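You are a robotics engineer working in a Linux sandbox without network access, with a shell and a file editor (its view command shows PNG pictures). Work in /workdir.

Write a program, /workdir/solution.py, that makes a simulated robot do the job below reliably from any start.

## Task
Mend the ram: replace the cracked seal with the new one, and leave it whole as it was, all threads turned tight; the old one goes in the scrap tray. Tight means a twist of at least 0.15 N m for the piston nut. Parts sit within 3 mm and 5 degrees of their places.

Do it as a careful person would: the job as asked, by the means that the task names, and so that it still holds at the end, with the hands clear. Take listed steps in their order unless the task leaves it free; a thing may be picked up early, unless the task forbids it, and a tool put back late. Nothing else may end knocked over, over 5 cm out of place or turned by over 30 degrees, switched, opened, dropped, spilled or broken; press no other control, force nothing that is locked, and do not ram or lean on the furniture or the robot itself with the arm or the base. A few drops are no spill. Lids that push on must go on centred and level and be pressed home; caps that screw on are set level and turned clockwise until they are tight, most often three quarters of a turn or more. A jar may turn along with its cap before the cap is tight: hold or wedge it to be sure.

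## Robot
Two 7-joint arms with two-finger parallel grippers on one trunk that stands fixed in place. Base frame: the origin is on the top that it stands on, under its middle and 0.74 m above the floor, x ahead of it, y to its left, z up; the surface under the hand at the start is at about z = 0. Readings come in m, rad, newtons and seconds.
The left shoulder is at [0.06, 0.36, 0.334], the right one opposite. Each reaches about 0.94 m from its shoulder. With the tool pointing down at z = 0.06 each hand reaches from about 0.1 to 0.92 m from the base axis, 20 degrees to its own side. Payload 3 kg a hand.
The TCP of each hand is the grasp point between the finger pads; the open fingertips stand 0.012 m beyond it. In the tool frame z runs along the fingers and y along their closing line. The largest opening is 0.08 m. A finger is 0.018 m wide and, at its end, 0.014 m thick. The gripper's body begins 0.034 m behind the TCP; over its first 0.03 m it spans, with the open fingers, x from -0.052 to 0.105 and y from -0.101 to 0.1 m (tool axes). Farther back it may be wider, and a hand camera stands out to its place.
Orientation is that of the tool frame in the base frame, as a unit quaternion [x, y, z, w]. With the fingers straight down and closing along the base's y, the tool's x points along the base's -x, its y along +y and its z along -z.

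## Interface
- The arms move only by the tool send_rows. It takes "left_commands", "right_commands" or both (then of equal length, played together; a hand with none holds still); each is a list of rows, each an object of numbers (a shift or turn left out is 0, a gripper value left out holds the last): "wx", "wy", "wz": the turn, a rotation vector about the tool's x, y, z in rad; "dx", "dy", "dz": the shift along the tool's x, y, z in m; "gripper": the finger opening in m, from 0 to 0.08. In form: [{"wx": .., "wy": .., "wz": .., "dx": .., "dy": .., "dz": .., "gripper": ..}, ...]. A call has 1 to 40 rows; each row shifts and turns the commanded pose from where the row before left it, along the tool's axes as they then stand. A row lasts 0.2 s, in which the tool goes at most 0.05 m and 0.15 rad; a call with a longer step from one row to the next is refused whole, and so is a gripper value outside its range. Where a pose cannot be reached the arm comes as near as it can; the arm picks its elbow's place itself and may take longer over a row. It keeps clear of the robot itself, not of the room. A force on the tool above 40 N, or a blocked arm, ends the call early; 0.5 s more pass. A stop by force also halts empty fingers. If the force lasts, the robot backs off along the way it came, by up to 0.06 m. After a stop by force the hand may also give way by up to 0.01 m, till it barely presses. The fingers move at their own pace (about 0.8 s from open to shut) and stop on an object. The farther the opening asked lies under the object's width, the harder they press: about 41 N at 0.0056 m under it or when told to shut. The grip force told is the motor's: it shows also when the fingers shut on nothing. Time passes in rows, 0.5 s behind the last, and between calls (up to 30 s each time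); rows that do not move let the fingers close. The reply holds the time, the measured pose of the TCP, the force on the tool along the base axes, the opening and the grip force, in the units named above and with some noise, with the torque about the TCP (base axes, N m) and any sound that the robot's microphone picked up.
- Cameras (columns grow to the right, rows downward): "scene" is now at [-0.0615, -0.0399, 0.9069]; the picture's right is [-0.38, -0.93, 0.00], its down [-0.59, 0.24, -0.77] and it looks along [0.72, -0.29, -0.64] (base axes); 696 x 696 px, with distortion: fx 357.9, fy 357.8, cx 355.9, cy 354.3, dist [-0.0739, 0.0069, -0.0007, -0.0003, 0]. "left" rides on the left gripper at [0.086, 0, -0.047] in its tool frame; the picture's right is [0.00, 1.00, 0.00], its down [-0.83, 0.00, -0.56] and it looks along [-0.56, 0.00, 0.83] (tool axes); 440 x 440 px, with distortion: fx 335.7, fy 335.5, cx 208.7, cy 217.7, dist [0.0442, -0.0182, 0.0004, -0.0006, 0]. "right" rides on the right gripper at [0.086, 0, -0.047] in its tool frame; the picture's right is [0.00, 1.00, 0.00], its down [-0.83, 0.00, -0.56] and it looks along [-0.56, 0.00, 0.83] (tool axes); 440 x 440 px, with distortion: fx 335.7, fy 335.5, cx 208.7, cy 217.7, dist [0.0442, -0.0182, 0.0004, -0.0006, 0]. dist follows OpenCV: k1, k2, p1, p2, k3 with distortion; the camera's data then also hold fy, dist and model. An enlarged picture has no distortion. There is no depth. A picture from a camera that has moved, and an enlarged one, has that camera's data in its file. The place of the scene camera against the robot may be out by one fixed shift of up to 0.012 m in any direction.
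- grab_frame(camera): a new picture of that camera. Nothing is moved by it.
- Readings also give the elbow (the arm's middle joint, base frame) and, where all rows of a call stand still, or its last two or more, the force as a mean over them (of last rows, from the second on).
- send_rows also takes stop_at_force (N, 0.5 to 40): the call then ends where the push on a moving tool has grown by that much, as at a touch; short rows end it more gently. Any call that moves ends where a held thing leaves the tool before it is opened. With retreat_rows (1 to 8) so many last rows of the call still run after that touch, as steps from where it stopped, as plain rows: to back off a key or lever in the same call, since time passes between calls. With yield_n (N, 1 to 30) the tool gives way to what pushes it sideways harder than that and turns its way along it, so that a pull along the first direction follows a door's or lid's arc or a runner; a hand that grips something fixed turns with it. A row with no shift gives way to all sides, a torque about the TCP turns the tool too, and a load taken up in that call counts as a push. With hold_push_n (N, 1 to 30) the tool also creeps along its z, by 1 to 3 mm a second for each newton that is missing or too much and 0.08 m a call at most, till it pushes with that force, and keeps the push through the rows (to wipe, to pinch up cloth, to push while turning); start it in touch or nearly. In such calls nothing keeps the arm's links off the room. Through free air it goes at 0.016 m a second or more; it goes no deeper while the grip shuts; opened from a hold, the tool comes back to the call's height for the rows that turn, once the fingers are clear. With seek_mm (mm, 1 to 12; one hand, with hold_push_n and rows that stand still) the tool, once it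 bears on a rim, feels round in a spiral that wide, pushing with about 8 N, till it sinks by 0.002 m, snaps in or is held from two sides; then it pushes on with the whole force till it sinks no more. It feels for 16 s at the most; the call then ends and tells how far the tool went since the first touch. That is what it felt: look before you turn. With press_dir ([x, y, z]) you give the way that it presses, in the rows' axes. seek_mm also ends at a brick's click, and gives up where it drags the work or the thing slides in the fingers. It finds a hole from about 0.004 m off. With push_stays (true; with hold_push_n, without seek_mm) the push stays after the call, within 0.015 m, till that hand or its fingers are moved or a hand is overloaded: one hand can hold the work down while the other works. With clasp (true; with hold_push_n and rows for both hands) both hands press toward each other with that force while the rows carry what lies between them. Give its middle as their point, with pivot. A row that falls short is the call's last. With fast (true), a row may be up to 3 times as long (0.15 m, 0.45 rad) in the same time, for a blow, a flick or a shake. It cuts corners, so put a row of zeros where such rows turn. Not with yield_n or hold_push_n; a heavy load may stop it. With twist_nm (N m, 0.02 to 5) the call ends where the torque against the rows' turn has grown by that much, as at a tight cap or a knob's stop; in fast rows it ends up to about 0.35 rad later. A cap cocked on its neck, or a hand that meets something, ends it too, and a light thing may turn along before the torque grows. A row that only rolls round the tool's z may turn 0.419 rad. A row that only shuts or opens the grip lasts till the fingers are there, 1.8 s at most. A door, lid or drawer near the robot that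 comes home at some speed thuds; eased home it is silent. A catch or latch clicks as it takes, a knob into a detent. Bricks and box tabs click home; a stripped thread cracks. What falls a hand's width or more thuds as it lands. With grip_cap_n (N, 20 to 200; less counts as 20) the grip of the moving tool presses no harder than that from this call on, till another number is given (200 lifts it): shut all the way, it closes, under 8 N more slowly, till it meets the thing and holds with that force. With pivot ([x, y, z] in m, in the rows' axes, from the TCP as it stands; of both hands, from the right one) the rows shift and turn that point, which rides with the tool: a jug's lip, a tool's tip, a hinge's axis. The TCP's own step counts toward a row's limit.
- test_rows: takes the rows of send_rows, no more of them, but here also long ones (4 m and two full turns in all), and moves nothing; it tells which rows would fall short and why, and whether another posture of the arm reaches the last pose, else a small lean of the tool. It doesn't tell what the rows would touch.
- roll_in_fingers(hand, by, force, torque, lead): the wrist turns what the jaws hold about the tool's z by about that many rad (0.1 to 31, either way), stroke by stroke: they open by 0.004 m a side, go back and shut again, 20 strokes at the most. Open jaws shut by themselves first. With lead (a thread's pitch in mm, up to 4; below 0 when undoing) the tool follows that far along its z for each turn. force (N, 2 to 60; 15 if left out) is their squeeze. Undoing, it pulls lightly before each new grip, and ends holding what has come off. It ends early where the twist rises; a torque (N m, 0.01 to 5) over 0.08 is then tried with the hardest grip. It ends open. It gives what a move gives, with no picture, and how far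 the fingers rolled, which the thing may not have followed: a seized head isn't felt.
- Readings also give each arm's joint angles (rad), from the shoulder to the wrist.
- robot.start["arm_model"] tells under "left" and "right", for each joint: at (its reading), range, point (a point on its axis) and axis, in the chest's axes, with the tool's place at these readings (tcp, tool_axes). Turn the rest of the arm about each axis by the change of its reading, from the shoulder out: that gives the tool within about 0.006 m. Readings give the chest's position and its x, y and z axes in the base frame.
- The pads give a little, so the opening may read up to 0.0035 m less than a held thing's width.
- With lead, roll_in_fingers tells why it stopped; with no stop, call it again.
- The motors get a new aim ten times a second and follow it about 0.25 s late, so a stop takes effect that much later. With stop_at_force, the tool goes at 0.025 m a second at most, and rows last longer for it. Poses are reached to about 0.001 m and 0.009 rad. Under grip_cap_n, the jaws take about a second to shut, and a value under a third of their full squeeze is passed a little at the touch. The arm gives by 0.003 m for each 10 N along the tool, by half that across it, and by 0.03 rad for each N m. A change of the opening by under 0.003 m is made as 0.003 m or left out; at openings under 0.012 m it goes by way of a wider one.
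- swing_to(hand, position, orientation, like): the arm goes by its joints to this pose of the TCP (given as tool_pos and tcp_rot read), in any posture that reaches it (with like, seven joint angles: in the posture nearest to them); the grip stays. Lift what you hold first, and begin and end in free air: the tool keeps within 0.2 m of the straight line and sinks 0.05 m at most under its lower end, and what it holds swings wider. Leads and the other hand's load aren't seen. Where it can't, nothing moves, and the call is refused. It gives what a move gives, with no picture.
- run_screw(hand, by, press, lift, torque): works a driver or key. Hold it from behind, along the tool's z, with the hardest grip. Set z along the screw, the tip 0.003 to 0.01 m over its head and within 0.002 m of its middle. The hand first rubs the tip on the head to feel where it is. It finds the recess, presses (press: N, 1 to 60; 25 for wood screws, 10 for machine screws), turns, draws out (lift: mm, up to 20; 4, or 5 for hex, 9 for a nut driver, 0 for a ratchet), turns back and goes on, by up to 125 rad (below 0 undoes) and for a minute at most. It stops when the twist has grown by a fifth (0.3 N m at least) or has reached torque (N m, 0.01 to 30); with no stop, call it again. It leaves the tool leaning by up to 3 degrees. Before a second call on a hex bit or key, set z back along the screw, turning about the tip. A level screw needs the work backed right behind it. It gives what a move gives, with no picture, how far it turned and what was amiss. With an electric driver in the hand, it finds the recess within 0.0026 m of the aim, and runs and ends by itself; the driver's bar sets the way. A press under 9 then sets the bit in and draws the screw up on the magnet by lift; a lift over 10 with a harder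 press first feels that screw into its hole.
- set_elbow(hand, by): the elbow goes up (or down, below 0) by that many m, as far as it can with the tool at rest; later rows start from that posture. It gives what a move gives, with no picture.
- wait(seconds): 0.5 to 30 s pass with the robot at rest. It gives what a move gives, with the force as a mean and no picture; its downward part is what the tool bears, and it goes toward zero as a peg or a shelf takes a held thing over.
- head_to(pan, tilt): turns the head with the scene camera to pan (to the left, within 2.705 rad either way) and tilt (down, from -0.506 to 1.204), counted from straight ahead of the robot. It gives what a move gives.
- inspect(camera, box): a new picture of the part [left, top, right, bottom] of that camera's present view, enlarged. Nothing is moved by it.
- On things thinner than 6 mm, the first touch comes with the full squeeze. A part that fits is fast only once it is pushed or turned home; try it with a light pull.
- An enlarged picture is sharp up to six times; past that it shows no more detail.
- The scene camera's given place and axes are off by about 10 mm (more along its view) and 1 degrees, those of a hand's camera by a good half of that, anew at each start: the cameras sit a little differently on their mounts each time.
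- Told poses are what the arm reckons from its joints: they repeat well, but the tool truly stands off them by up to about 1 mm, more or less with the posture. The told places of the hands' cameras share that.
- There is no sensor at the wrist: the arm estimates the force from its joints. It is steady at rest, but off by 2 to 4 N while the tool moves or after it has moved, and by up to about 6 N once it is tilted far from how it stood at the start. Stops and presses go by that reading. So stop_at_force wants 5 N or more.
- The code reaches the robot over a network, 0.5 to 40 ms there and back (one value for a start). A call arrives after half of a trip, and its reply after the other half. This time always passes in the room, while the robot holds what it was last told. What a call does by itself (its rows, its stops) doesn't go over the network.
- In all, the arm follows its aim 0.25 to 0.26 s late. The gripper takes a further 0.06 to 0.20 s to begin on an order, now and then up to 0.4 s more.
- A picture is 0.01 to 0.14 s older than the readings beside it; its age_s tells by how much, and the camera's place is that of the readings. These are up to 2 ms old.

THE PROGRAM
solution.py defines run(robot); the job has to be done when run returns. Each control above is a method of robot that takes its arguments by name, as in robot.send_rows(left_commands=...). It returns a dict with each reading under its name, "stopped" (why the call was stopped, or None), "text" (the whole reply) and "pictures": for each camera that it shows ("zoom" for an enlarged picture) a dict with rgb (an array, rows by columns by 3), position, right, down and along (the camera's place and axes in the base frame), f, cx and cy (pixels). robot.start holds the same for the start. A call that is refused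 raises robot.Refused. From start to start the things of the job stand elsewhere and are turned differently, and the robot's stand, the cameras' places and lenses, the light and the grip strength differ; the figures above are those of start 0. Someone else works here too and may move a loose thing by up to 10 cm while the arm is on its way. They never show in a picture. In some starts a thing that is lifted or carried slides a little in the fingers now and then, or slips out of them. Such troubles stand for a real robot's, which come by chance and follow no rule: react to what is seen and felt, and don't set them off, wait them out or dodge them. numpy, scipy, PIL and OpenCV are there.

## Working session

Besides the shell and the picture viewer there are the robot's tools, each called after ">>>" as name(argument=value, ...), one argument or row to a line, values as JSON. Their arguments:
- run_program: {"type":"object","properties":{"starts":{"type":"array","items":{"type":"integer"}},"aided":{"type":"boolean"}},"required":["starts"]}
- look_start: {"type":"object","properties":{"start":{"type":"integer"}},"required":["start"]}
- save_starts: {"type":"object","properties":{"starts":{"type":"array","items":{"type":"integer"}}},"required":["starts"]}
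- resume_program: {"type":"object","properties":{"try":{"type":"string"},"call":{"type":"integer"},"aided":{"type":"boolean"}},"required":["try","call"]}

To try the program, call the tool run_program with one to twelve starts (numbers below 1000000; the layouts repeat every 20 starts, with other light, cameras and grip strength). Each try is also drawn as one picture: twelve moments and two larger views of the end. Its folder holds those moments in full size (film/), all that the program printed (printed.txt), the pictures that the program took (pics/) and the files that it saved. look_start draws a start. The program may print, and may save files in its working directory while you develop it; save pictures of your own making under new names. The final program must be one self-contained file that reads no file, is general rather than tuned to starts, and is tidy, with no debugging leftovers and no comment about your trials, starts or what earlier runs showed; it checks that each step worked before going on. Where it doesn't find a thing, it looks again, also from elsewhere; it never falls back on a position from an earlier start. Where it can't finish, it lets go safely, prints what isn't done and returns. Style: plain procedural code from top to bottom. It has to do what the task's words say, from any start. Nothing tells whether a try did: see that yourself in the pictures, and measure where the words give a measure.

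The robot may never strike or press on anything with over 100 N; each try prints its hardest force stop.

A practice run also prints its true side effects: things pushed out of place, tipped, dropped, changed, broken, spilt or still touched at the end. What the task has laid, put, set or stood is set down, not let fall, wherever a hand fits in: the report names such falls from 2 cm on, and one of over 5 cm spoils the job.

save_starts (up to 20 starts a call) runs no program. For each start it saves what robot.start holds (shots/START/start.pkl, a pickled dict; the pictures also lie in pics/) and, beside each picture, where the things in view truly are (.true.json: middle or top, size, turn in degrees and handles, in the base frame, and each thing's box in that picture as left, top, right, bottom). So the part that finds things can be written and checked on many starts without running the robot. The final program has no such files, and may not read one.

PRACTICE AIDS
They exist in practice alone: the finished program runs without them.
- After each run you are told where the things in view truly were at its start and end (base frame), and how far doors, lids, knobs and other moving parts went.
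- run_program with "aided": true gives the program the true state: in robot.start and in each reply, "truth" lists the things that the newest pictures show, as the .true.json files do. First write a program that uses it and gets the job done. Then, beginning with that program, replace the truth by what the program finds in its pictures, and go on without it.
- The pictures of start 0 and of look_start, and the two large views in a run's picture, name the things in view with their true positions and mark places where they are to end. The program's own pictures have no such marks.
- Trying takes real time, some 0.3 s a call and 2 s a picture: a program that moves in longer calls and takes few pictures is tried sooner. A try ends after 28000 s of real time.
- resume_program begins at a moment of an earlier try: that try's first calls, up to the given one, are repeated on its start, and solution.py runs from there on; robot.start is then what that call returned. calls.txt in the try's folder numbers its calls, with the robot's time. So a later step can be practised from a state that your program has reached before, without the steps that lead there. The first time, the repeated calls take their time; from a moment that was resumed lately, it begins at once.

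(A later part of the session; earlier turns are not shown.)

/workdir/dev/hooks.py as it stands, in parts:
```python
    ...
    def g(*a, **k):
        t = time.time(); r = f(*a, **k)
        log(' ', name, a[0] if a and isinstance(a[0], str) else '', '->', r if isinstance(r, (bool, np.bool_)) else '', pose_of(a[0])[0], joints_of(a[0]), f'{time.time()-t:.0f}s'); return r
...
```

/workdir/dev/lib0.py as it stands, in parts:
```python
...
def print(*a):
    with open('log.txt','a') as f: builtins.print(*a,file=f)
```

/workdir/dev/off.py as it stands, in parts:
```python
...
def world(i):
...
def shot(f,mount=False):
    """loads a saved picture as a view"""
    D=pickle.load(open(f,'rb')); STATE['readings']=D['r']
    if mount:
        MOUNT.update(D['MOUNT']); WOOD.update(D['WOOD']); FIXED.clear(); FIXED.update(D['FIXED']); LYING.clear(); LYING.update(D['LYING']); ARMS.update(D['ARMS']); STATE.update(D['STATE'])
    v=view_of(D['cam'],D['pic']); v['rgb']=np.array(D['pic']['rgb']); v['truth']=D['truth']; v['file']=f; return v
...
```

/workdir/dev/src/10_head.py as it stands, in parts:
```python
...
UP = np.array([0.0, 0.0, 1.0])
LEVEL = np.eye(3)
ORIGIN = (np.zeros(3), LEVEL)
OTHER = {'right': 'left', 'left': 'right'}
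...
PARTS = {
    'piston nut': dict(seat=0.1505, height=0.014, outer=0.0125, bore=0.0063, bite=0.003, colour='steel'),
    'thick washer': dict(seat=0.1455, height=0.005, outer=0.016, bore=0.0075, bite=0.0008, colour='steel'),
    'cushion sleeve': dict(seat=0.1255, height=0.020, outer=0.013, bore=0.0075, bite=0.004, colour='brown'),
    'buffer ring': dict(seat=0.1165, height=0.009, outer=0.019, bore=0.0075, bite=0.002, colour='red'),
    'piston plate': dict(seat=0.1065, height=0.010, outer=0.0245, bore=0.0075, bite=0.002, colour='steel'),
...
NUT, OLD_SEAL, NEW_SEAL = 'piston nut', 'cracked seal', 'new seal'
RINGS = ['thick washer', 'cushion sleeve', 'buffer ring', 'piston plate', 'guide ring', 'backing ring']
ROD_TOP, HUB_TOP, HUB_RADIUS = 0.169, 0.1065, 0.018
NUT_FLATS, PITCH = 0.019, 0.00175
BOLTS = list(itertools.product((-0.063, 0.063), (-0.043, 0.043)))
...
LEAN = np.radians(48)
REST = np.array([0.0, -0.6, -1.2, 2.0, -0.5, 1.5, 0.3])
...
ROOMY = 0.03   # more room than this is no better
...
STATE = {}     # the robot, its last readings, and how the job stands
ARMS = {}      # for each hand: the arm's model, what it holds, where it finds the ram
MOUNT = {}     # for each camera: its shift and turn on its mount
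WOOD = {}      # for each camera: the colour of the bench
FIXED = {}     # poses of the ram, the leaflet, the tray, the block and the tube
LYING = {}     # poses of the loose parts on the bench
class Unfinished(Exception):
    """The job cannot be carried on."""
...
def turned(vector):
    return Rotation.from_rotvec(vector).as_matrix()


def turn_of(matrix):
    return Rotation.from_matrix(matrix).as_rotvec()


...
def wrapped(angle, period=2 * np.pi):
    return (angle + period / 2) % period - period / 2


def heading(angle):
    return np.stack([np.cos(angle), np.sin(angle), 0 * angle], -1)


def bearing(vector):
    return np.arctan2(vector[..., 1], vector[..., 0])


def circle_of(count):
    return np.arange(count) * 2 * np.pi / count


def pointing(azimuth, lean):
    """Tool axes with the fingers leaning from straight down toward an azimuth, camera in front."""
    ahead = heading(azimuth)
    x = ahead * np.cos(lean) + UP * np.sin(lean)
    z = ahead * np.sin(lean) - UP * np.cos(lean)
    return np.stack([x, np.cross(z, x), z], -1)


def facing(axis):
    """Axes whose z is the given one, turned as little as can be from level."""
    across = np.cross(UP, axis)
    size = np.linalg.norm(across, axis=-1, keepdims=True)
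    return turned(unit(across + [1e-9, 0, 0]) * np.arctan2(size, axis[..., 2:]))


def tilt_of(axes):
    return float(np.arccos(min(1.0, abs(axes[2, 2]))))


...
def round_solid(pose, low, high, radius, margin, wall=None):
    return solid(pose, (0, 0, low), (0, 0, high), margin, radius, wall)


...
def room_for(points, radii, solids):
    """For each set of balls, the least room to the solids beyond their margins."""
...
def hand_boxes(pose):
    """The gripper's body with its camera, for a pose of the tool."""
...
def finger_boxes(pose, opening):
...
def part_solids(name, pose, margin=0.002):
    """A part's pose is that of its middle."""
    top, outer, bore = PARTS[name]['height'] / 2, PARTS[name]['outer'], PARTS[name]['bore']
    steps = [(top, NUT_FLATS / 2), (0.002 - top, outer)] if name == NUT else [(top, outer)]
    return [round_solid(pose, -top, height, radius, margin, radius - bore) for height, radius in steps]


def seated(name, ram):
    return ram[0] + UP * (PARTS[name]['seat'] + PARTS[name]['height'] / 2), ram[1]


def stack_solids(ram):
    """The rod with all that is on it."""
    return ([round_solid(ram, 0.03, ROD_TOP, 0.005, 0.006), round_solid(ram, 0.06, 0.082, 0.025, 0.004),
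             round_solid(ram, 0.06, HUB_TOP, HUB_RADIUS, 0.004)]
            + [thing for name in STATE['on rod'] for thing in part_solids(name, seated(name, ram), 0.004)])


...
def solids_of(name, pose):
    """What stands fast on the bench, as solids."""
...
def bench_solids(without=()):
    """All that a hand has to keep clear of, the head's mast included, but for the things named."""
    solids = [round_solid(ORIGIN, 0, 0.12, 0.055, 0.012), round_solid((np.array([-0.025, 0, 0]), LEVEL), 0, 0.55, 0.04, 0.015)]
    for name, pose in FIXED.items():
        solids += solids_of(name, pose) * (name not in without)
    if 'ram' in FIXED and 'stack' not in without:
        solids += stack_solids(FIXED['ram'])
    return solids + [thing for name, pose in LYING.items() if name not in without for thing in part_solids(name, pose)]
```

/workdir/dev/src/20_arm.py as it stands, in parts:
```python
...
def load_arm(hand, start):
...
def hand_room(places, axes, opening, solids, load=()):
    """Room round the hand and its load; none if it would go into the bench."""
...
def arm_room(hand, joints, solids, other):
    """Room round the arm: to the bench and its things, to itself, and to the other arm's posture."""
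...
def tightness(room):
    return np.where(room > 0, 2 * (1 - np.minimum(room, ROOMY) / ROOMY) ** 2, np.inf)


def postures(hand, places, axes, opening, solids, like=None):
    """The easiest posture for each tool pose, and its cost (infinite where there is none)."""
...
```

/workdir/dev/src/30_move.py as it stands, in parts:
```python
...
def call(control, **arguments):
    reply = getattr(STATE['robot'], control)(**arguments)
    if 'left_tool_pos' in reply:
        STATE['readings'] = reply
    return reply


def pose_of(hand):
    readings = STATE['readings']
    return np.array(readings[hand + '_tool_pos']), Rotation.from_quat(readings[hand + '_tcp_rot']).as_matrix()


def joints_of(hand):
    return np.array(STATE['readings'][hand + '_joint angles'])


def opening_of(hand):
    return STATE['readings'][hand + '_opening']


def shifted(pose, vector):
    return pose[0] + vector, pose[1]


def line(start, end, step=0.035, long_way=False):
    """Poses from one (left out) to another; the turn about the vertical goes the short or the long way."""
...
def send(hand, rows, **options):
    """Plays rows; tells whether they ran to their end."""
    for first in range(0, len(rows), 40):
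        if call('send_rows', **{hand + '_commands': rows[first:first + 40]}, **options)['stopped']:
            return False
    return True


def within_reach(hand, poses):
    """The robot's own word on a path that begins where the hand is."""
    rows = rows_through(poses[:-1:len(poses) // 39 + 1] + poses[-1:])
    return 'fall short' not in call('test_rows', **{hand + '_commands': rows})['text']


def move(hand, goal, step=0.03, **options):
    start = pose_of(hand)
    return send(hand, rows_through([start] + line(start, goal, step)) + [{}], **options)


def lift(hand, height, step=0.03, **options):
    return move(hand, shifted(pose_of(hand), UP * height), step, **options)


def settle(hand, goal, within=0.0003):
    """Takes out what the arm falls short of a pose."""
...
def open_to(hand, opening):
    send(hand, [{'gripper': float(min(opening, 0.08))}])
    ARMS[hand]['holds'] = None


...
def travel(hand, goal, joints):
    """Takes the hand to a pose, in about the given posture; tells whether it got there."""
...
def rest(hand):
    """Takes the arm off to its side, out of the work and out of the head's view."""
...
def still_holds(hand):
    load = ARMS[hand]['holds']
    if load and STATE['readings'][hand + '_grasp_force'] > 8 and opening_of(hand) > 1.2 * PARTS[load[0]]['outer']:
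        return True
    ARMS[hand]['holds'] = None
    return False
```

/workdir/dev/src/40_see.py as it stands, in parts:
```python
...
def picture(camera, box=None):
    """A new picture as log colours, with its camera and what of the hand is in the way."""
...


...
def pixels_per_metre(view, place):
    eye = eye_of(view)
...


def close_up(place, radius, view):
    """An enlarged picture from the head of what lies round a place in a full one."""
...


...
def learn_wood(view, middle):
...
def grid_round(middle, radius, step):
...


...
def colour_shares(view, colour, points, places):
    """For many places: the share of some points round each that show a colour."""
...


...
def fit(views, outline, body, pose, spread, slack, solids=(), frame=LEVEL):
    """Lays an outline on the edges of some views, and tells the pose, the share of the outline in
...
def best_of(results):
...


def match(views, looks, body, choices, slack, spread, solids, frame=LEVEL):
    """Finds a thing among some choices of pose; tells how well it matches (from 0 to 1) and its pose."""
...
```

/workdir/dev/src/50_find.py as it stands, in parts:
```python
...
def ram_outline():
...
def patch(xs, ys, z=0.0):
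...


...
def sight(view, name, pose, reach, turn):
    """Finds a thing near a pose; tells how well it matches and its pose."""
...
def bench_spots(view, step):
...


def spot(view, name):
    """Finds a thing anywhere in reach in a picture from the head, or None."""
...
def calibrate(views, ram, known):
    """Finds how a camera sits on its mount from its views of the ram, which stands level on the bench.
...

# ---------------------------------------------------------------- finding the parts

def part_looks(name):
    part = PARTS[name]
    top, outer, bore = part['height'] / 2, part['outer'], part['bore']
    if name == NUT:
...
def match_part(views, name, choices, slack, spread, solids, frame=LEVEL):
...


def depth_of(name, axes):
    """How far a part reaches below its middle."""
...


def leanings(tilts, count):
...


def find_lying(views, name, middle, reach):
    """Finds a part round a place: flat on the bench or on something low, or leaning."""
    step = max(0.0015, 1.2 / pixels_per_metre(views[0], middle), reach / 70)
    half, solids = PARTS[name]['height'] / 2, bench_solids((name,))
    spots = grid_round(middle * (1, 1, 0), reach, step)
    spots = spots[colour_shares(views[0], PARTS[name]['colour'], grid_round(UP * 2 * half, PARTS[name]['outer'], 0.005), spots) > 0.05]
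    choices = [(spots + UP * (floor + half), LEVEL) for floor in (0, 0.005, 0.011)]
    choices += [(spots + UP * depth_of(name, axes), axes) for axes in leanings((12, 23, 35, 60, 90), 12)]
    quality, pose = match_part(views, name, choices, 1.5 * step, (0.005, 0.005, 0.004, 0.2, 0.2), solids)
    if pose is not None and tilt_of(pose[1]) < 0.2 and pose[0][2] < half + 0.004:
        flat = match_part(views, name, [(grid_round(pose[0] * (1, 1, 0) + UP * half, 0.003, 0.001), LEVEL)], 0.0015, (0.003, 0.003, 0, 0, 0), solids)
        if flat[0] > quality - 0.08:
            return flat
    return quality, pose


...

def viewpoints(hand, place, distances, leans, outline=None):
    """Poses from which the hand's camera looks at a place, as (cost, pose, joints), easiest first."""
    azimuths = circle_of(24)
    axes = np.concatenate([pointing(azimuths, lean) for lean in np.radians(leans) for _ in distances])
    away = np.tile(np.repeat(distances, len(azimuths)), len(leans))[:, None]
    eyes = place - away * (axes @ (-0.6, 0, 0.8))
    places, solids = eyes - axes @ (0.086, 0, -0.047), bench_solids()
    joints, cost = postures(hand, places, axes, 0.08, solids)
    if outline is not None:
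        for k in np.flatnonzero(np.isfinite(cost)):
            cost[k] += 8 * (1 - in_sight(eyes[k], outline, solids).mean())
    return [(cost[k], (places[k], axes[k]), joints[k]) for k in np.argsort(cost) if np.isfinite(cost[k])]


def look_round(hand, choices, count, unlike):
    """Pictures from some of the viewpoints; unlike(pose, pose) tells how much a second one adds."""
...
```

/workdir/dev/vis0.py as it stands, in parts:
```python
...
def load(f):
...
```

```bash
cd /workdir && python - <<'E'
p='dev/src/10_head.py'; s=open(p).read()
s=s.replace("NUT_FLATS, PITCH = 0.019, 0.00175","NUT_FLATS, PITCH, THREAD_TURNS = 0.019, 0.00175, 6.05")
s=s.replace("""    solids = [round_solid(ORIGIN, 0, 0.12, 0.055, 0.012), round_solid((np.array([-0.025, 0, 0]), LEVEL), 0, 0.55, 0.04, 0.015)]
""","""    solids = [round_solid(ORIGIN, 0, 0.12, 0.055, 0.012), round_solid((np.array([-0.025, 0, 0]), LEVEL), 0, 0.55, 0.04, 0.015)]
    solids *= 'mast' not in without
""")
open(p,'w').write(s)
p='dev/src/50_find.py'; s=open(p).read()
s=s.replace("\n\n\n\n# ---------------------------------------------------------------- finding the parts","\n\n\n# ---------------------------------------------------------------- finding the parts")
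a=s.index('def find_lying'); b=s.index('def viewpoints')
s=s[:a]+'''def find_flat(views, name, middle, reach):
    """Finds a part that lies level at a known height."""
    choices = [(grid_round(middle, reach, 0.001), LEVEL)]
    return match_part(views, name, choices, 0.0015, (0.003, 0.003, 0.0003, 0, 0), bench_solids((name, 'mast')))


def find_lying(views, name, middle, reach):
    """Finds a part round a place: flat on the bench or on something low, or leaning."""
    step = max(0.0015, 1.2 / pixels_per_metre(views[0], middle), reach / 70)
    half = PARTS[name]['height'] / 2
    spots = grid_round(middle * (1, 1, 0), reach, step)
    spots = spots[colour_shares(views[0], PARTS[name]['colour'], grid_round(UP * 2 * half, PARTS[name]['outer'], 0.005), spots) > 0.05]
    choices = [(spots + UP * (floor + half), LEVEL) for floor in (0, 0.005, 0.011)]
    choices += [(spots + UP * depth_of(name, axes), axes) for axes in leanings((12, 23, 35, 60, 90), 12)]
    quality, pose = match_part(views, name, choices, 1.5 * step, (0.005, 0.005, 0.004, 0.2, 0.2), bench_solids((name, 'mast')))
    if pose is not None and tilt_of(pose[1]) < 0.2 and pose[0][2] < half + 0.004:
        flat = find_flat(views, name, pose[0] * (1, 1, 0) + UP * half, 0.003)
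        if flat[0] > quality - 0.08:
            return flat
    return quality, pose


def find_held(view, name, expected):
    """Finds a part between the fingers; it can only have slid along them or turned about their closing line."""
    frame = pose_of(view['camera'])[1]
    places = expected[0] + grid_round(np.zeros(3), 0.009, 0.001)[:, (0, 2, 1)] @ frame.T
    results = []
    for angles, spread, doubt in (((0,), 0.01, 0.0), (np.arange(-4, 5) * 0.12, 0.06, 0.08)):
        choices = [(places, turned(frame[:, 1] * angle) @ expected[1]) for angle in angles]
        quality, pose = match([view], part_looks(name), lambda pose: part_solids(name, pose), choices, 0.001,
                              (0.002, 0.001, 0.002, 0.005, spread, 0), (), frame)
        results.append((quality - doubt, pose))
    return best_of(results)


def find_on_rod(view, name, ram):
    """Finds a part anywhere on the rod, from its seat up."""
    seat = seated(name, ram)[0]
    places = np.concatenate([grid_round(seat + UP * rise, 0.002, 0.001) for rise in np.arange(0, ROD_TOP + 0.01 - seat[2], 0.002)])
    solids = [round_solid(ram, 0.03, ROD_TOP, 0.006, 0), round_solid(ram, 0.06, HUB_TOP, HUB_RADIUS - 0.001, 0)]
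    return match_part([view], name, [(places, LEVEL)], 0.0015, (0.001, 0.001, 0.002, 0.03, 0.03), solids)


def find_rod(view, screens=()):
    """The ram's pose as one near view from a hand has it."""
    ram = ARMS[view['camera']]['ram']
    pose, found, _ = fit([view], ram_outline(), lambda pose: solids_of('ram', pose) + stack_solids(pose), ram,
                         (0.0015, 0.0015, 0, 0, 0, 0.005), 0.003, screens)
    return pose if found > 0.5 and np.linalg.norm(pose[0] - ram[0]) < 0.004 else ram


'''+s[b:]
s=s.rstrip()+'''


# ---------------------------------------------------------------- looking over the bench

def overview(pan=-0.3):
    for hand in OTHER:
        rest(hand)
    call('head_to', pan=pan, tilt=1.05)
    return picture('scene')


def find_ram():
    for pan in (-0.3, 0.2, -0.8):
        view = overview(pan)
        learn_wood(view, np.array([0.35, -0.1, 0]))
        ram = spot(view, 'ram')
        ram = ram and calibrate([close_up(ram[0], 0.3, view)], ram, 0.03)
        if ram:
            return ram
    raise Unfinished('the ram is not to be seen')


def map_bench():
    """Finds what stands round the ram, and where the bench is bare."""
    for pan in (-0.3, 0.2, -0.8):
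        view = overview(pan)
        if pan == -0.3:
            spots = bench_spots(view, 0.03)
            STATE['bare'] = spots[colour_shares(view, 'wood', grid_round(np.zeros(3), 0.06, 0.01), spots) > 0.9]
        for name in ('leaflet', 'tray', 'block', 'tube'):
            pose = spot(view, name) if pan == -0.3 or name not in FIXED else None
            if pose is not None:
                FIXED[name] = pose
        if all(name in FIXED for name in ('leaflet', 'tray')):
            return


def calibrate_hand(hand):
    ram = FIXED['ram']
    choices = viewpoints(hand, ram[0] + UP * 0.08, (0.25,), (48, 10))
    views = []
    for count in (4, 3):
        views += look_round(hand, choices[len(views):], count, lambda one, other: 1.5 * np.linalg.norm(turn_of(one[1].T @ other[1])))
        if views:
            learn_wood(views[0], ram[0])
            ARMS[hand]['ram'] = calibrate(views, ram, 0.03)
        if ARMS[hand]['ram']:
            return
    raise Unfinished(f"the {hand} hand's camera does not find the ram")


def survey():
    FIXED['ram'] = find_ram()
    map_bench()
    for hand in OTHER:
        calibrate_hand(hand)
        FIXED['ram'] = ARMS[hand]['ram']
    calibrate([close_up(FIXED['ram'][0], 0.3, overview())], FIXED['ram'], 0.0003)
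    map_bench()
    search(NEW_SEAL, FIXED['ram'][0])


def views_of(place, distances, count):
    """Pictures of a place from different sides, by the hand that gets there best."""
    outline = place + 0.025 * heading(circle_of(12)) + UP * 0.005
    choices = {hand: viewpoints(hand, place, distances, (48, 30, 10), outline) for hand in OTHER}
    for hand in sorted(OTHER, key=lambda hand: choices[hand][0][0] if choices[hand] else np.inf):
        views = look_round(hand, choices[hand], count, lambda one, other: 4 * min(0.7, np.linalg.norm((one[1] - other[1]) @ (-0.6, 0, 0.8))))
        if len(views) == count:
            break
    return views


def look_closely(name, place):
    """Tells whether a part lies at about a place, and notes how."""
    views = views_of(place, (0.18, 0.26), 2)
    quality, pose = find_lying(views, name, place, 0.05) if views else (0.0, None)
    if quality > 0.72:
        LYING[name] = pose
    return quality > 0.72


def nearest_first(spots, place):
    return spots[np.argsort(np.linalg.norm(spots - place, axis=1))]


def search(name, near):
    """Looks for a part all over the bench, from a place outward: with the head, then with the hands."""
    LYING.pop(name, None)
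    view, near, sightings = overview(), near * (1, 1, 0), []
    for tile in nearest_first(grid_round(near, 0.8, 0.26), near):
        if np.linalg.norm(STATE['bare'] - tile, axis=1).min() < 0.15:
            sightings.append(find_lying([close_up(tile, 0.22, view)], name, tile, 0.2))
            if sightings[-1][0] > 0.88:
                break
    for quality, pose in sorted(sightings, key=lambda sighting: -sighting[0])[:3]:
        if quality > 0.55 and look_closely(name, pose[0]):
            return
    for tile in nearest_first(grid_round(near, 0.4, 0.2), near):
        views = views_of(tile, (0.35,), 1)
        quality, pose = find_lying(views, name, tile, 0.2) if views else (0.0, None)
        if quality > 0.6 and look_closely(name, pose[0]):
            return
    raise Unfinished(f'the {name} is not to be found')
'''
open(p,'w').write(s)

open('dev/src/60_handle.py','w').write('''

# ---------------------------------------------------------------- gripping, and setting down

def width_of(name):
    return NUT_FLATS if name == NUT else 2 * PARTS[name]['outer']


def gape_for(name):
    return width_of(name) + 0.014


def fingertips(axes, lean, height):
    """Places of the TCP that put leaning fingers on the z axis, with their lowest edge at a height."""
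    aside = 0.009 * min(1.0, lean / LEAN)
    return UP * (height + (0.009 - aside) * np.sin(lean)) - axes @ (-aside, 0, 0.012)


def grips(name, pose, leans, higher=0.0, count=24):
    """Tool poses that take a part across its rim, as places and axes."""
    azimuths = circle_of(6) + np.pi / 6 if name == NUT else circle_of(count)
    height = PARTS[name]['bite'] + higher - PARTS[name]['height'] / 2
    places = np.concatenate([fingertips(pointing(azimuths, lean), lean, height) for lean in leans])
    return pose[0] + places @ pose[1].T, pose[1] @ np.concatenate([pointing(azimuths, lean) for lean in leans])


def approaches(hand, places, axes, away, opening, solids, extra=0.0):
    """Those tool poses that a hand can come to in a straight line from some way off, easiest first."""
    away = np.broadcast_to(away, places.shape)
    there, cost = postures(hand, places, axes, opening, solids)
    free = np.flatnonzero(np.isfinite(cost))
    if not len(free):
        return []
    before, more = postures(hand, places[free] + away[free], axes[free], opening, solids, there[free])
    cost = (cost + extra)[free] + 0.5 * more + 0.15 * np.abs(before - joints_of(hand)).max(1)
    return [dict(hand=hand, cost=cost[k], pose=(places[free[k]], axes[free[k]]), away=away[free[k]], there=there[free[k]], before=before[k])
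            for k in np.argsort(cost) if np.isfinite(cost[k])]


def easiest_first(ways):
    return sorted(ways, key=lambda way: way['cost'])


def stand_off(way):
    """Takes the hand to where an approach begins."""
    start = shifted(way['pose'], way['away'])
    return travel(way['hand'], start, way['before']) and within_reach(way['hand'], [pose_of(way['hand']), *line(start, way['pose'], 0.02)])


def first_reached(ways, opening=None):
    """Takes a hand to the start of the first approach that works out, and tells which; None if there is none."""
    for way in ways[:8]:
        hand, loaded = way['hand'], ARMS[way['hand']]['holds']
        rest(OTHER[hand])
        if opening and abs(opening_of(hand) - opening) > 0.002:
            open_to(hand, opening)
        reached = stand_off(way)
        if loaded and not still_holds(hand):
            return None
        if reached:
            return way
    return None


def hold(hand, name, pose):
    """Notes where a part sits in the hand."""
    place, axes = pose_of(hand)
    ARMS[hand]['holds'] = name, ((pose[0] - place) @ axes * (1, 0, 1), axes.T @ pose[1])


def held_pose(hand):
    (place, axes), (offset, turn) = pose_of(hand), ARMS[hand]['holds'][1]
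    return place + axes @ offset, axes @ turn


def carrying(hand, places, axes):
    """Tool poses that bring the held part to some poses."""
    offset, turn = ARMS[hand]['holds'][1]
    return places - axes @ turn.T @ offset, axes @ turn.T


def close_on(hand, name, pose, grip):
    """Goes in to a grip and shuts the fingers; tells whether they have the part."""
    if move(hand, grip, 0.01, stop_at_force=12) or np.linalg.norm(pose_of(hand)[0] - grip[0]) < 0.002:
        settle(hand, grip)
        send(hand, [{'gripper': 0.0}])
        if -0.004 < opening_of(hand) - width_of(name) < 0.0015:
            hold(hand, name, pose)
            return True
        open_to(hand, gape_for(name))
    return False


def lower(hand, height, force):
    """Lowers the held part till it bears with a force; tells how far its middle stays above a height."""
    for _ in range(3):
        before = pose_of(hand)[0][2]
        left = held_pose(hand)[0][2] - height
        free = lift(hand, -left - 0.0003 * force, 0.002, stop_at_force=force)
        left -= before - pose_of(hand)[0][2]
        if free or left < 0.001 or before - pose_of(hand)[0][2] < 0.0007 or not still_holds(hand):
            break
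    return left


def set_down(way):
    """From the start of an approach, sets the held part down and backs off; tells whether it lies there."""
    hand = way['hand']
    name = ARMS[hand]['holds'][0]
    height = held_pose(hand)[0][2] - pose_of(hand)[0][2] + way['pose'][0][2]
    move(hand, shifted(way['pose'], UP * 0.014), 0.015)
    if not still_holds(hand):
        return False
    lower(hand, height, 6)
    if not still_holds(hand):
        return False
    place = held_pose(hand)[0] * (1, 1, 0) + UP * height
    open_to(hand, width_of(name) + 0.008)
    move(hand, shifted(way['pose'], way['away']), 0.02)
    quality, pose = find_flat([picture(hand)], name, place, 0.012)
    if quality > 0.7:
        LYING[name] = pose
    return quality > 0.7


def pick_ways(name, pose, hands, leans, higher=0.0, count=24):
    places, axes = grips(name, pose, leans, higher, count)
    return easiest_first(way for hand in hands
                         for way in approaches(hand, places, axes, 0.05 * pose[1][:, 2], gape_for(name), bench_solids((name,))))


def parking_ways(hand, then):
    """Ways to set the held part on the bare bench; then names a hand and a lean that are to take it from there."""
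    name, ram, solids = ARMS[hand]['holds'][0], FIXED['ram'][0], bench_solids()
    spots = STATE['bare'][room_for(STATE['bare'][:, None] + UP * 0.005, 0.03, solids) >= ROOMY]
    for place in [ram] + [LYING[NEW_SEAL][0]] * (NEW_SEAL in LYING) if NEW_SEAL in LYING else [ram]:
        spots = spots[np.linalg.norm(spots - place, axis=1) > 0.15]
    spots = nearest_first(spots, ram) + UP * PARTS[name]['height'] / 2
    ways = []
    for first in range(0, min(len(spots), 480), 40):
        batch, turns = spots[first:first + 40], turned(UP * circle_of(12)[:, None])
        extra = 8 * np.linalg.norm(batch - ram, axis=1)
        if then:
            places, axes = grips(name, ORIGIN, then[1:], count=12)
            cost = postures(then[0], (batch[:, None] + places).reshape(-1, 3), np.tile(axes, (len(batch), 1, 1)), gape_for(name), solids)[1]
            extra += np.minimum(cost.reshape(len(batch), -1).min(1), 8)
        places, axes = carrying(hand, np.repeat(batch, len(turns), 0), np.tile(turns, (len(batch), 1, 1)))
        ways = easiest_first(ways + approaches(hand, places, axes, UP * 0.05, gape_for(name), solids, np.repeat(extra, len(turns))))
        if len(ways) > 8 and ways[0]['cost'] < 8 * np.linalg.norm(batch[-1] - ram) + 3:
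            break
    return ways


def park(hand, then=None):
    """Sets the held part down on the bench; tells whether it lies where it was meant to."""
    name = ARMS[hand]['holds'][0]
    way = first_reached(parking_ways(hand, then))
    if way is None and ARMS[hand]['holds']:
        raise Unfinished(f'there is no place to set the {name} down')
    return way is not None and set_down(way)


def lies_flat(name):
    return tilt_of(LYING[name][1]) < 0.03


def pick(name, ways):
    """Picks a part up from the bench after a last look; tells the hand that holds it, or None."""
    way = first_reached(ways, gape_for(name))
    if way is None:
        return None
    hand, known, view = way['hand'], LYING[name], picture(way['hand'])
    if lies_flat(name):
        quality, pose = find_flat([view], name, known[0], 0.012)
    else:
        quality, pose = match_part([view], name, [(grid_round(known[0], 0.005, 0.001), known[1])], 0.0015,
                                   (0.002, 0.002, 0.0007, 0.02, 0.02), bench_solids((name, 'mast')))
    if quality < 0.7:
        search(name, known[0])
        return None
    LYING[name] = pose
    spin = wrapped(bearing(pose[1][:, 0]) - bearing(known[1][:, 0]), np.pi / 3) * (name == NUT)
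    if np.linalg.norm(pose[0] - known[0]) > 0.004 or abs(spin) > 0.2:
        return None
    twist = turned(UP * spin)
    grip = pose[0] + twist @ (way['pose'][0] - known[0]), twist @ way['pose'][1]
    move(hand, shifted(grip, way['away'] / 2), 0.02)
    if close_on(hand, name, (pose[0], twist @ known[1]), grip):
        del LYING[name]
    move(hand, shifted(grip, way['away']), 0.015)
    if still_holds(hand):
        return hand
    recover(name, pose[0])
    return None


def shift(name, then=None):
    """Moves a part from where it lies awkwardly to a free place."""
    leans = np.radians((0, 25, 48))
    ways = pick_ways(name, LYING[name], OTHER, leans) or pick_ways(name, LYING[name], OTHER, leans, 0.003, 48)
    if not ways:
        raise Unfinished(f'the {name} lies where no hand can grip it')
    hand = pick(name, ways)
    if hand and not park(hand, then):
        recover(name, pose_of(hand)[0])


def fetch(name, hand, lean):
    """Picks a part up so that it sits level in a hand that leans so; tells whether it did,
    which it does not where the part has dropped onto the rod."""
    for attempt in range(10):
        if name not in LYING:
            return False
        ways = pick_ways(name, LYING[name], [hand], [lean]) if lies_flat(name) and attempt % 4 < 3 else []
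        if not ways:
            shift(name, (hand, lean))
        elif pick(name, ways):
            return True
    raise Unfinished(f'the {name} could not be picked up')


def recover(name, near):
    """Finds a part that has got away near a place, on the rod or on the bench."""
    ram = FIXED['ram'][0]
    LYING.pop(name, None)
    for hand in OTHER:
        open_to(hand, 0.08)
    if np.linalg.norm((near - ram)[:2]) < 0.1:
        for view in views_of(seated(name, FIXED['ram'])[0], (0.18,), 1):
            if find_on_rod(view, name, ARMS[view['camera']]['ram'])[0] > 0.75:
                STATE['on rod'].append(name)
                return
    search(name, near)
''')

open('dev/src/70_job.py','w').write('''

# ---------------------------------------------------------------- stripping the piston

def lean_for(name):
    return 0.0 if name == NUT else LEAN


def clearing(name):
    """How far a part has to rise from its seat to be well clear of the rod."""
    return UP * (ROD_TOP + 0.012 - PARTS[name]['seat'])


def rod_ways(name, hand, leans=None):
    places, axes = grips(name, seated(name, ARMS[hand]['ram']), leans or [lean_for(name)])
    return approaches(hand, places, axes, clearing(name), gape_for(name), bench_solids(('stack',)))


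def choose_hands():
    """Gives the nut and the rings each to the hand that gets at them more easily."""
    for names in ([NUT], [NEW_SEAL, *RINGS]):
        costs = {hand: sum(([way['cost'] for way in rod_ways(name, hand)] + [np.inf] * 3)[2] for name in names[:2]) for hand in OTHER}
        if not np.isfinite(min(costs.values())):
            raise Unfinished('neither hand gets at the piston')
        STATE['hand'].update(dict.fromkeys(names, min(costs, key=costs.get)))


def over_rod(way):
    """The grip of an approach, corrected by a look at the ram from its start."""
    hand = way['hand']
    view = picture(hand)
    ram = find_rod(view)
    return view, ram, shifted(way['pose'], ram[0] - ARMS[hand]['ram'][0])


def draw_off(name):
    """Lifts a loose ring off the rod."""
    way = first_reached(rod_ways(name, STATE['hand'][name]), gape_for(name))
    if way is None:
        raise Unfinished(f'no way to the {name} is free')
    hand = way['hand']
    _, ram, grip = over_rod(way)
    move(hand, shifted(grip, way['away']))
    if close_on(hand, name, seated(name, ram), grip):
        move(hand, shifted(grip, way['away']), 0.01, stop_at_force=15)
        if pose_of(hand)[0][2] < (grip[0] + way['away'])[2] - 0.005:
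            if still_holds(hand):
                move(hand, grip, 0.01, stop_at_force=10)
            open_to(hand, gape_for(name))
    move(hand, shifted(grip, way['away']), 0.02)
    return hand


def unscrew(name):
    """Turns the nut off its thread and lifts it."""
    way = first_reached(rod_ways(name, STATE['hand'][name]), gape_for(name))
    if way is None:
        raise Unfinished('no way to the nut is free')
    hand = way['hand']
    view, ram, grip = over_rod(way)
    quality, nut = find_on_rod(view, name, ram)
    twist = turned(UP * wrapped(bearing(nut[1][:, 0]) - bearing(ram[1][:, 0]), np.pi / 3)) if quality > 0.7 else LEVEL
    rise = np.clip(nut[0][2] - seated(name, ram)[0][2], 0, THREAD_TURNS * PITCH) if quality > 0.7 else 0.0
    grip = grip[0] + UP * rise * (rise > 0.002), twist @ grip[1]
    top = shifted(way['pose'], way['away'])[0][2]
    move(hand, shifted(grip, UP * (top - grip[0][2])))
    if close_on(hand, name, seated(name, ram), grip):
        for _ in range(6):
            reply = call('roll_in_fingers', hand=hand, by=-25.0, force=30, torque=1.0, lead=-1000 * PITCH)
            if opening_of(hand) < NUT_FLATS + 0.004 and STATE['readings'][hand + '_grasp_force'] > 8:
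                send(hand, [{'gripper': 0.0}])
                break
        else:
            open_to(hand, gape_for(name))
    lift(hand, top - pose_of(hand)[0][2], 0.005, stop_at_force=15)
    return hand


def holding_ways(hand):
    """Ways to hold the piston body down by its flange, coming in from the side."""
    ways = []
    for lean, height in ((np.radians(70), 0.05), (np.radians(76), 0.053)):
        axes = pointing(circle_of(24), lean)
        ways += approaches(hand, ARMS[hand]['ram'][0] + fingertips(axes, lean, height), axes,
                           UP * 0.015 - 0.07 * heading(circle_of(24)), 0.07, bench_solids(('stack',)))
    return ways


def pulling_pairs():
    """Pairs of a way to hold the body and a way to grip the old seal that leave each other room."""
    pairs = []
    for holder in OTHER:
        pulls = rod_ways(OLD_SEAL, OTHER[holder], [LEAN, np.radians(58)])
        for holding in holding_ways(holder) if pulls else []:
            facing_it = [pull for pull in pulls if pull['pose'][1][:, 1] @ holding['pose'][1][:, 1] < -0.8]
            for pull in facing_it:
                place, axes = pull['pose']
                body = hand_boxes(holding['pose']) + finger_boxes(holding['pose'], 0.05)
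                hands = hand_room(place + np.linspace(0, 1, 6)[:, None] * pull['away'], np.tile(axes, (6, 1, 1)), gape_for(OLD_SEAL), body)
                arms = min(arm_room(pull['hand'], np.array([pull['there'], pull['before']]), (), holding[key]).min() for key in ('there', 'before'))
                cost = holding['cost'] + pull['cost'] + 3 * tightness(3 * hands.min() - 0.009) + tightness(arms)
                pairs += [dict(cost=cost, holding=holding, pull=pull)] * bool(np.isfinite(cost))
    return easiest_first(pairs)


def pull_off(name):
    """Draws the tight seal off the piston body while the other hand holds that down."""
    for pair in pulling_pairs()[:6]:
        holding, way = pair['holding'], pair['pull']
        holder, hand = holding['hand'], way['hand']
        open_to(hand, gape_for(name))
        if first_reached([holding], 0.07) and stand_off(way):
            break
    else:
        raise Unfinished('the hands cannot both get at the piston')
    _, ram, grip = over_rod(way)
    move(hand, shifted(grip, way['away']))
    if move(holder, holding['pose'], 0.01, stop_at_force=12):
        settle(holder, holding['pose'])
        send(holder, [{'gripper': 0.0}])
        if abs(opening_of(holder) - 0.048) < 0.004 and close_on(hand, name, seated(name, ram), grip):
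            lift(hand, HUB_TOP + 0.008 - PARTS[name]['seat'], 0.003)
            if still_holds(hand) and held_pose(hand)[0][2] < HUB_TOP:
                open_to(hand, gape_for(name))
    move(hand, shifted(grip, way['away']), 0.015)
    open_to(holder, 0.07)
    move(holder, shifted(holding['pose'], holding['away']), 0.02)
    rest(holder)
    return hand


def strip(name):
    """Takes the topmost part off the rod and lays it on the bench."""
    for _ in range(6):
        hand = (unscrew if name == NUT else pull_off if name == OLD_SEAL else draw_off)(name)
        STATE['on rod'].remove(name)
        if not (still_holds(hand) and park(hand, tray_grip() if name == OLD_SEAL else None)):
            recover(name, pose_of(hand)[0])
        for _ in range(3):
            if name in LYING and np.linalg.norm(LYING[name][0] - FIXED['ram'][0]) < 0.13:
                shift(name)
        if name in LYING:
            return
    raise Unfinished(f'the {name} does not come off')


# ---------------------------------------------------------------- the scrap tray

def tray_places():
    tray = FIXED['tray']
    return tray[0] + patch((-0.02, 0, 0.02), (-0.012, 0, 0.012), 0.004 + PARTS[OLD_SEAL]['height'] / 2) @ tray[1].T


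def tray_grip():
    """The hand and the lean with which the old seal is best set into the tray."""
    if 'tray' not in FIXED:
        raise Unfinished('the scrap tray is not to be seen')
    costs = {}
    for hand, lean in itertools.product(OTHER, np.radians((0, 15, 30))):
        places, axes = grips(OLD_SEAL, (np.zeros(3), FIXED['tray'][1]), [lean])
        places, axes = (tray_places()[:, None] + places).reshape(-1, 3), np.tile(axes, (len(tray_places()), 1, 1))
        costs[hand, lean] = postures(hand, places, axes, width_of(OLD_SEAL) + 0.008, bench_solids((OLD_SEAL,)))[1].min()
    if not np.isfinite(min(costs.values())):
        raise Unfinished('neither hand gets into the scrap tray')
    return min(costs, key=costs.get)


def in_tray():
    return OLD_SEAL in LYING and (np.abs((LYING[OLD_SEAL][0] - FIXED['tray'][0]) @ FIXED['tray'][1]) < (0.05, 0.035, 0.02)).all()


def over_tray(hand):
    """Brings the held seal over the tray, as a last look finds that; tells the way down, or None."""
    for _ in range(4):
        spots, turns = tray_places(), FIXED['tray'][1] @ turned(UP * circle_of(24)[:, None])
        places, axes = carrying(hand, np.repeat(spots, len(turns), 0), np.tile(turns, (len(spots), 1, 1)))
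        way = first_reached(approaches(hand, places, axes, UP * 0.09, width_of(OLD_SEAL) + 0.008, bench_solids()))
        if way is None:
            return None
        view, known = picture(hand), FIXED['tray']
        view['screens'] += part_solids(OLD_SEAL, held_pose(hand))
        quality, tray = sight(view, 'tray', known, 0.03, 0.15)
        if quality < 0.6:
            map_bench()
            continue
        FIXED['tray'] = tray
        if np.linalg.norm(tray[0] - known[0]) + 0.05 * np.linalg.norm(turn_of(tray[1].T @ known[1])) < 0.004:
            return way
    return None


def scrap_old_seal():
    for _ in range(5):
        hand, lean = tray_grip()
        if not fetch(OLD_SEAL, hand, lean):
            strip(OLD_SEAL)
            continue
        way = over_tray(hand)
        if not (set_down(way) if way else still_holds(hand) and park(hand)):
            recover(OLD_SEAL, pose_of(hand)[0])
        if in_tray():
            return
    raise Unfinished('the cracked seal is not in the scrap tray')


# ---------------------------------------------------------------- building it up again

def line_up(hand, name, seat):
    """Brings the held part level and right over the rod, by sight; tells whether it is."""
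    for _ in range(4):
        view = picture(hand)
        quality, pose = find_held(view, name, held_pose(hand))
        if quality < 0.6 or tilt_of(pose[1]) > 0.2:
            return False
        place, axes = pose_of(hand)
        ARMS[hand]['holds'] = name, ((pose[0] - place) @ axes, axes.T @ pose[1])
        rod = find_rod(view, part_solids(name, pose))[0]
        goal = carrying(hand, rod + UP * (ROD_TOP + 0.008 + PARTS[name]['height'] / 2), facing(pose[1][:, 2]).T @ pose[1])
        settle(hand, goal, 0.0002)
        if not still_holds(hand):
            return False
        if np.linalg.norm((goal[0] - place)[:2]) < 0.0015:
            return True
    return False


def thread_on(hand, name, height, force):
    """Lowers the held part over the rod till its middle is at a height; tells whether it got there."""
    place, axes = pose_of(hand)
    for mouth in (ROD_TOP, HUB_TOP):
        above = held_pose(hand)[0][2] - PARTS[name]['height'] / 2 - mouth - 0.005
        if above > 0.01 and PARTS[name]['bore'] > HUB_RADIUS:
            lift(hand, -above, 0.01, stop_at_force=10)
            if not still_holds(hand):
                return False
            settle(hand, (place + UP * (pose_of(hand)[0][2] - place[2]), axes), 0.0002)
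    for _ in range(3):
        left = lower(hand, height, force)
        if left < 0.0012 or not still_holds(hand):
            break
        send(hand, [{}] * 3, hold_push_n=min(force, 30), seek_mm=3, press_dir=(-UP @ pose_of(hand)[1]).tolist())
        if not still_holds(hand):
            break
    return still_holds(hand) and left < 0.0025


def screw_tight(hand):
    """Runs the nut down from the start of its thread; tells whether it is tight on the washer."""
    home = pose_of(hand)[0][2] - held_pose(hand)[0][2] + seated(NUT, FIXED['ram'])[0][2]
    ARMS[hand]['holds'] = None
    for _ in range(8):
        reply = call('roll_in_fingers', hand=hand, by=20.0, force=20, torque=0.35, lead=1000 * PITCH)
        if 'twist' in reply['text'] and reply['fingers rolled'] < 0.15:
            return abs(pose_of(hand)[0][2] - home) < 0.002
        if pose_of(hand)[0][2] < home - 0.003:
            break
    return False


def put_on(name):
    """Brings the held part to its seat and lets go; tells whether all went well."""
    hand, ram = STATE['hand'][name], ARMS[STATE['hand'][name]]['ram']
    seat = seated(name, ram)[0] + UP * THREAD_TURNS * PITCH * (name == NUT)
    turns = ram[1] @ turned(UP * (circle_of(6) + 2 * np.pi * THREAD_TURNS if name == NUT else circle_of(24))[:, None])
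    away = clearing(name) + seated(name, ram)[0] - seat
    way = first_reached(approaches(hand, *carrying(hand, seat, turns), away, gape_for(name), bench_solids(('stack',))))
    if way is None or not line_up(hand, name, seat):
        return False
    top = pose_of(hand)
    done = thread_on(hand, name, seat[2], 30 if name == NEW_SEAL else 8)
    if done and name == NUT:
        done = screw_tight(hand)
    elif done or not still_holds(hand):
        open_to(hand, gape_for(name))
    lift(hand, top[0][2] + 0.01 - pose_of(hand)[0][2], 0.015)
    return done


def is_seated(name, view):
    ram = ARMS[view['camera']]['ram']
    quality, pose = find_on_rod(view, name, ram)
    return quality > 0.7 and np.linalg.norm(pose[0] - seated(name, ram)[0]) < 0.004


def mount(name):
    """Takes a part from the bench to its seat."""
    hand = STATE['hand'][name]
    for _ in range(6):
        if fetch(name, hand, lean_for(name)):
            if put_on(name) and is_seated(name, picture(hand)):
                STATE['on rod'].append(name)
                return
            if not (still_holds(hand) and park(hand)):
                recover(name, pose_of(hand)[0])
        if name in STATE['on rod']:
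            strip(name)
    raise Unfinished(f'the {name} does not go onto its seat')


def let_go():
    for hand in OTHER:
        try:
            if still_holds(hand):
                park(hand)
            open_to(hand, 0.08)
            rest(hand)
        except (Unfinished, STATE['robot'].Refused):
            print(f'The {hand} hand stays where it is.')


def run(robot):
    STATE.update({'robot': robot, 'readings': robot.start, 'on rod': [NUT, *RINGS, OLD_SEAL], 'hand': {}})
    MOUNT.update({camera: np.zeros(6) for camera in ('scene', *OTHER)})
    for hand in OTHER:
        load_arm(hand, robot.start)
    try:
        survey()
        choose_hands()
        for name in [NUT, *RINGS, OLD_SEAL]:
            strip(name)
        scrap_old_seal()
        for name in [NEW_SEAL, *RINGS[::-1], NUT]:
            mount(name)
        print('The ram is whole again, with the new seal; the cracked one lies in the scrap tray.')
    except (Unfinished, robot.Refused) as reason:
        print(f'Not done: {reason}.')
    let_go()
''')
p='dev/src/60_handle.py'; s=open(p).read()
s=s.replace("""    for place in [ram] + [LYING[NEW_SEAL][0]] * (NEW_SEAL in LYING) if NEW_SEAL in LYING else [ram]:
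""","""    for place in (ram, LYING.get(NEW_SEAL, FIXED['ram'])[0]):
""")
open(p,'w').write(s)
E
cat > dev/t14.py <<'E'
exec(open('/workdir/dev/off.py').read())
def deg(w): return '%.1f az%.0f l%.0f'%(w['cost'],np.degrees(bearing(w['pose'][1][:,0])),np.degrees(np.arccos(-w['pose'][1][2,2])))
for i in map(int,sys.argv[1:]):
    world(i); LYING.clear(); M,F,W,P=pickle.load(open(f'dev/cal{i}.pkl','rb')); MOUNT.update(M); FIXED.update(F); WOOD.update(W)
    v=shot(sorted(glob.glob(f'ds/{i}/s*.pkl'))[0]); t=time.time()
    for h in OTHER: ARMS[h]['ram']=P[h]
    spots=bench_spots(v,0.03); STATE['bare']=spots[colour_shares(v,'wood',grid_round(np.zeros(3),0.06,0.01),spots)>0.9]
    LYING[NEW_SEAL]=pickle.load(open(f'dev/seal{i}.pkl','rb')); STATE['hand']={}
    choose_hands(); print(i,P['right'][0][:2],STATE['hand'][NUT],STATE['hand'][NEW_SEAL],len(STATE['bare']),end=' ')
    costs=[]
    for n in [NUT]+RINGS:
        h=STATE['hand'][n]; w=rod_ways(n,h)[0]; STATE['readings'][h+'_joint angles']=w['before']
        s=seated(n,P[h]); pl,ax=w['pose']; ARMS[h]['holds']=(n,((s[0]-pl)@ax,ax.T@s[1])); STATE['on rod'].remove(n)
        p=parking_ways(h,None)[0]; LYING[n]=(p['pose'][0]+p['pose'][1]@ARMS[h]['holds'][1][0],LEVEL); ARMS[h]['holds']=None
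        costs.append('%.1f/%.1f'%(w['cost'],p['cost']))
    for h in OTHER: STATE['readings'][h+'_joint angles']=REST
    pp=pulling_pairs(); print(*costs,'| pull',len(pp),*(['%.1f'%pp[0]['cost'],pp[0]['holding']['hand'],deg(pp[0]['holding']),'/',deg(pp[0]['pull'])] if pp else []),end=' ')
    try: g=tray_grip(); print('| tray',g[0],round(np.degrees(g[1])),end=' ')
    except Unfinished as e: print(e)
    w=pick_ways(NEW_SEAL,LYING[NEW_SEAL],OTHER,np.radians((0,25,48))); w2=pick_ways(NEW_SEAL,LYING[NEW_SEAL],OTHER,np.radians((0,25,48)),0.003,48)
    print('| seal',len(w),w and (w[0]['hand'],deg(w[0])),len(w2),w2 and deg(w2[0]),round(time.time()-t))
E
(python dev/t14.py 0 1 2 3 4 5 6 7 8 9 > /tmp/a.txt 2>&1 &  python dev/t14.py 10 11 12 13 14 15 16 17 18 19 > /tmp/b.txt 2>&1; wait); cat /tmp/a.txt /tmp/b.txt
```

```text
0 [ 0.549 -0.059] left right 695 0.2/1.4 0.2/1.7 0.0/1.8 0.0/2.0 0.0/2.1 0.0/2.3 0.0/2.3 | pull 265 1.3 left 1.0 az0 l70 / 0.3 az180 l58 | tray right 15 | seal 68 ('right', '0.2 az120 l25') 137 0.2 az128 l25 7
1 [ 0.29  -0.199] left left 506 0.2/1.6 0.1/1.8 0.0/1.9 0.0/2.4 0.0/2.9 0.0/3.0 0.0/3.8 | pull 81 2.0 right 1.5 az135 l70 / 0.5 az-45 l58 | tray right 30 | seal 49 ('left', '1.3 az14 l28') 144 1.0 az-37 l43 5
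2 [ 0.29  -0.001] left left 624 0.5/1.6 0.1/1.9 0.0/1.9 0.0/2.4 0.0/2.5 0.0/2.8 0.0/3.0 | pull 207 2.9 left 1.9 az-90 l76 / 0.9 az90 l48 | tray left 0 | seal 72 ('right', '0.2 az-105 l25') 140 0.2 az-90 l25 7
3 [ 0.291 -0.2  ] left left 465 0.2/1.7 0.1/1.8 0.0/1.8 0.0/2.6 0.0/2.9 0.0/3.7 0.0/3.9 | pull 79 2.5 right 2.0 az135 l70 / 0.5 az-45 l58 | tray right 30 | seal 70 ('right', '0.6 az-132 l44') 228 0.4 az-132 l44 6
4 [ 0.276 -0.219] left left 588 0.2/1.8 0.1/2.8 0.0/5.0 0.0/5.3 0.0/5.7 0.0/4.8 0.0/5.8 | pull 62 1.5 right 1.1 az135 l70 / 0.4 az-45 l58 | tray right 15 | seal 0 [] 0 [] 6
5 [ 0.291 -0.2  ] left left 486 0.2/1.6 0.1/1.7 0.0/1.8 0.0/2.8 0.0/3.3 0.0/3.4 0.0/3.7 | pull 81 2.0 right 1.5 az135 l70 / 0.5 az-45 l58 | tray right 15 | seal 103 ('right', '0.2 az-75 l48') 212 0.2 az-83 l48 5
6 [ 0.551 -0.06 ] left right 642 0.2/1.3 0.2/1.4 0.0/1.6 0.0/1.9 0.0/2.0 0.0/2.1 0.0/2.1 | pull 262 1.3 left 1.0 az0 l76 / 0.2 az180 l48 | tray right 0 | seal 10 ('left', '1.9 az-105 l23') 32 1.5 az-97 l23 7
Traceback (most recent call last):
  File "/workdir/dev/t14.py", line 9, in <module>
    choose_hands(); print(i,P['right'][0][:2],STATE['hand'][NUT],STATE['hand'][NEW_SEAL],len(STATE['bare']),end=' ')
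    ~~~~~~~~~~~~^^
  File "/workdir/dev/src/70_job.py", line 24, in choose_hands
    raise Unfinished('neither hand gets at the piston')
Unfinished: neither hand gets at the piston
10 [ 0.29  -0.201] left left 421 0.2/1.7 0.2/1.7 0.0/1.8 0.0/3.1 0.0/3.2 0.0/3.7 0.0/4.2 | pull 38 2.8 right 2.2 az90 l76 / 0.6 az-90 l48 | tray right 15 | seal 56 ('left', '0.9 az136 l28') 168 0.7 az142 l27 5
11 [ 0.277 -0.148] left left 581 0.2/1.8 0.1/2.6 0.0/3.0 0.0/3.7 0.0/4.0 0.0/4.0 0.0/4.4 | pull 84 1.8 right 1.4 az165 l70 / 0.4 az-15 l58 | tray right 0 | seal 0 [] 0 [] 6
12 [ 0.55  -0.061] left right 652 0.2/1.4 0.2/1.8 0.0/2.0 0.0/2.1 0.0/2.3 0.0/2.4 0.0/2.4 | pull 280 1.2 left 1.0 az0 l70 / 0.3 az180 l58 neither hand gets into the scrap tray
| seal 90 ('right', '0.2 az135 l25') 176 0.2 az142 l25 7
13 [ 0.549 -0.061] left right 674 0.2/1.4 0.2/1.3 0.0/1.6 0.0/1.9 0.0/2.0 0.0/2.0 0.0/2.0 | pull 233 1.4 right 1.0 az90 l76 / 0.3 az-90 l48 | tray right 0 | seal 20 ('right', '1.7 az-155 l13') 69 1.3 az45 l43 7
14 [ 0.277 -0.149] left left 595 0.2/1.5 0.1/1.6 0.0/2.2 0.0/2.2 0.0/2.3 0.0/2.8 0.0/2.9 | pull 128 1.7 right 1.1 az135 l76 / 0.6 az-45 l48 | tray right 15 | seal 0 [] 0 [] 5
15 [ 0.55  -0.061] left right 649 0.2/1.4 0.2/1.4 0.0/1.6 0.0/2.0 0.0/2.1 0.0/2.3 0.0/2.5 | pull 186 1.4 right 1.1 az75 l76 / 0.3 az-105 l48 | tray right 15 | seal 12 ('left', '1.8 az165 l0') 26 1.5 az158 l0 6
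16 [ 0.276 -0.148] left left 591 0.2/1.7 0.1/2.6 0.0/2.6 0.0/3.3 0.0/3.4 0.0/4.0 0.0/4.2 | pull 110 1.7 right 1.1 az135 l76 / 0.6 az-45 l48 | tray left 0 | seal 6 ('left', '2.0 az116 l31') 13 1.3 az110 l30 6
17 [ 0.275 -0.22 ] left left 559 0.2/1.9 0.1/3.2 0.0/4.1 0.0/4.4 0.0/5.3 0.0/4.8 0.0/6.3 | pull 89 1.5 right 1.1 az135 l76 / 0.4 az-45 l48 | tray right 30 | seal 42 ('left', '1.4 az-180 l18') 143 1.2 az-180 l18 7
18 [0.29  0.101] right right 614 0.2/1.5 0.1/1.4 0.0/2.2 0.0/2.2 0.0/2.2 0.0/2.9 0.0/2.9 | pull 134 2.7 left 1.6 az-135 l70 / 1.1 az45 l58 | tray left 0 | seal 67 ('right', '1.4 az30 l8') 183 1.0 az-160 l42 6
19 [ 0.549 -0.061] left right 607 0.2/1.3 0.2/1.3 0.0/1.6 0.0/1.8 0.0/2.0 0.0/2.0 0.0/2.3 | pull 238 1.3 left 1.0 az0 l70 / 0.3 az-180 l58 | tray right 0 | seal 14 ('right', '0.4 az-90 l0') 32 0.4 az-90 l0 6
```

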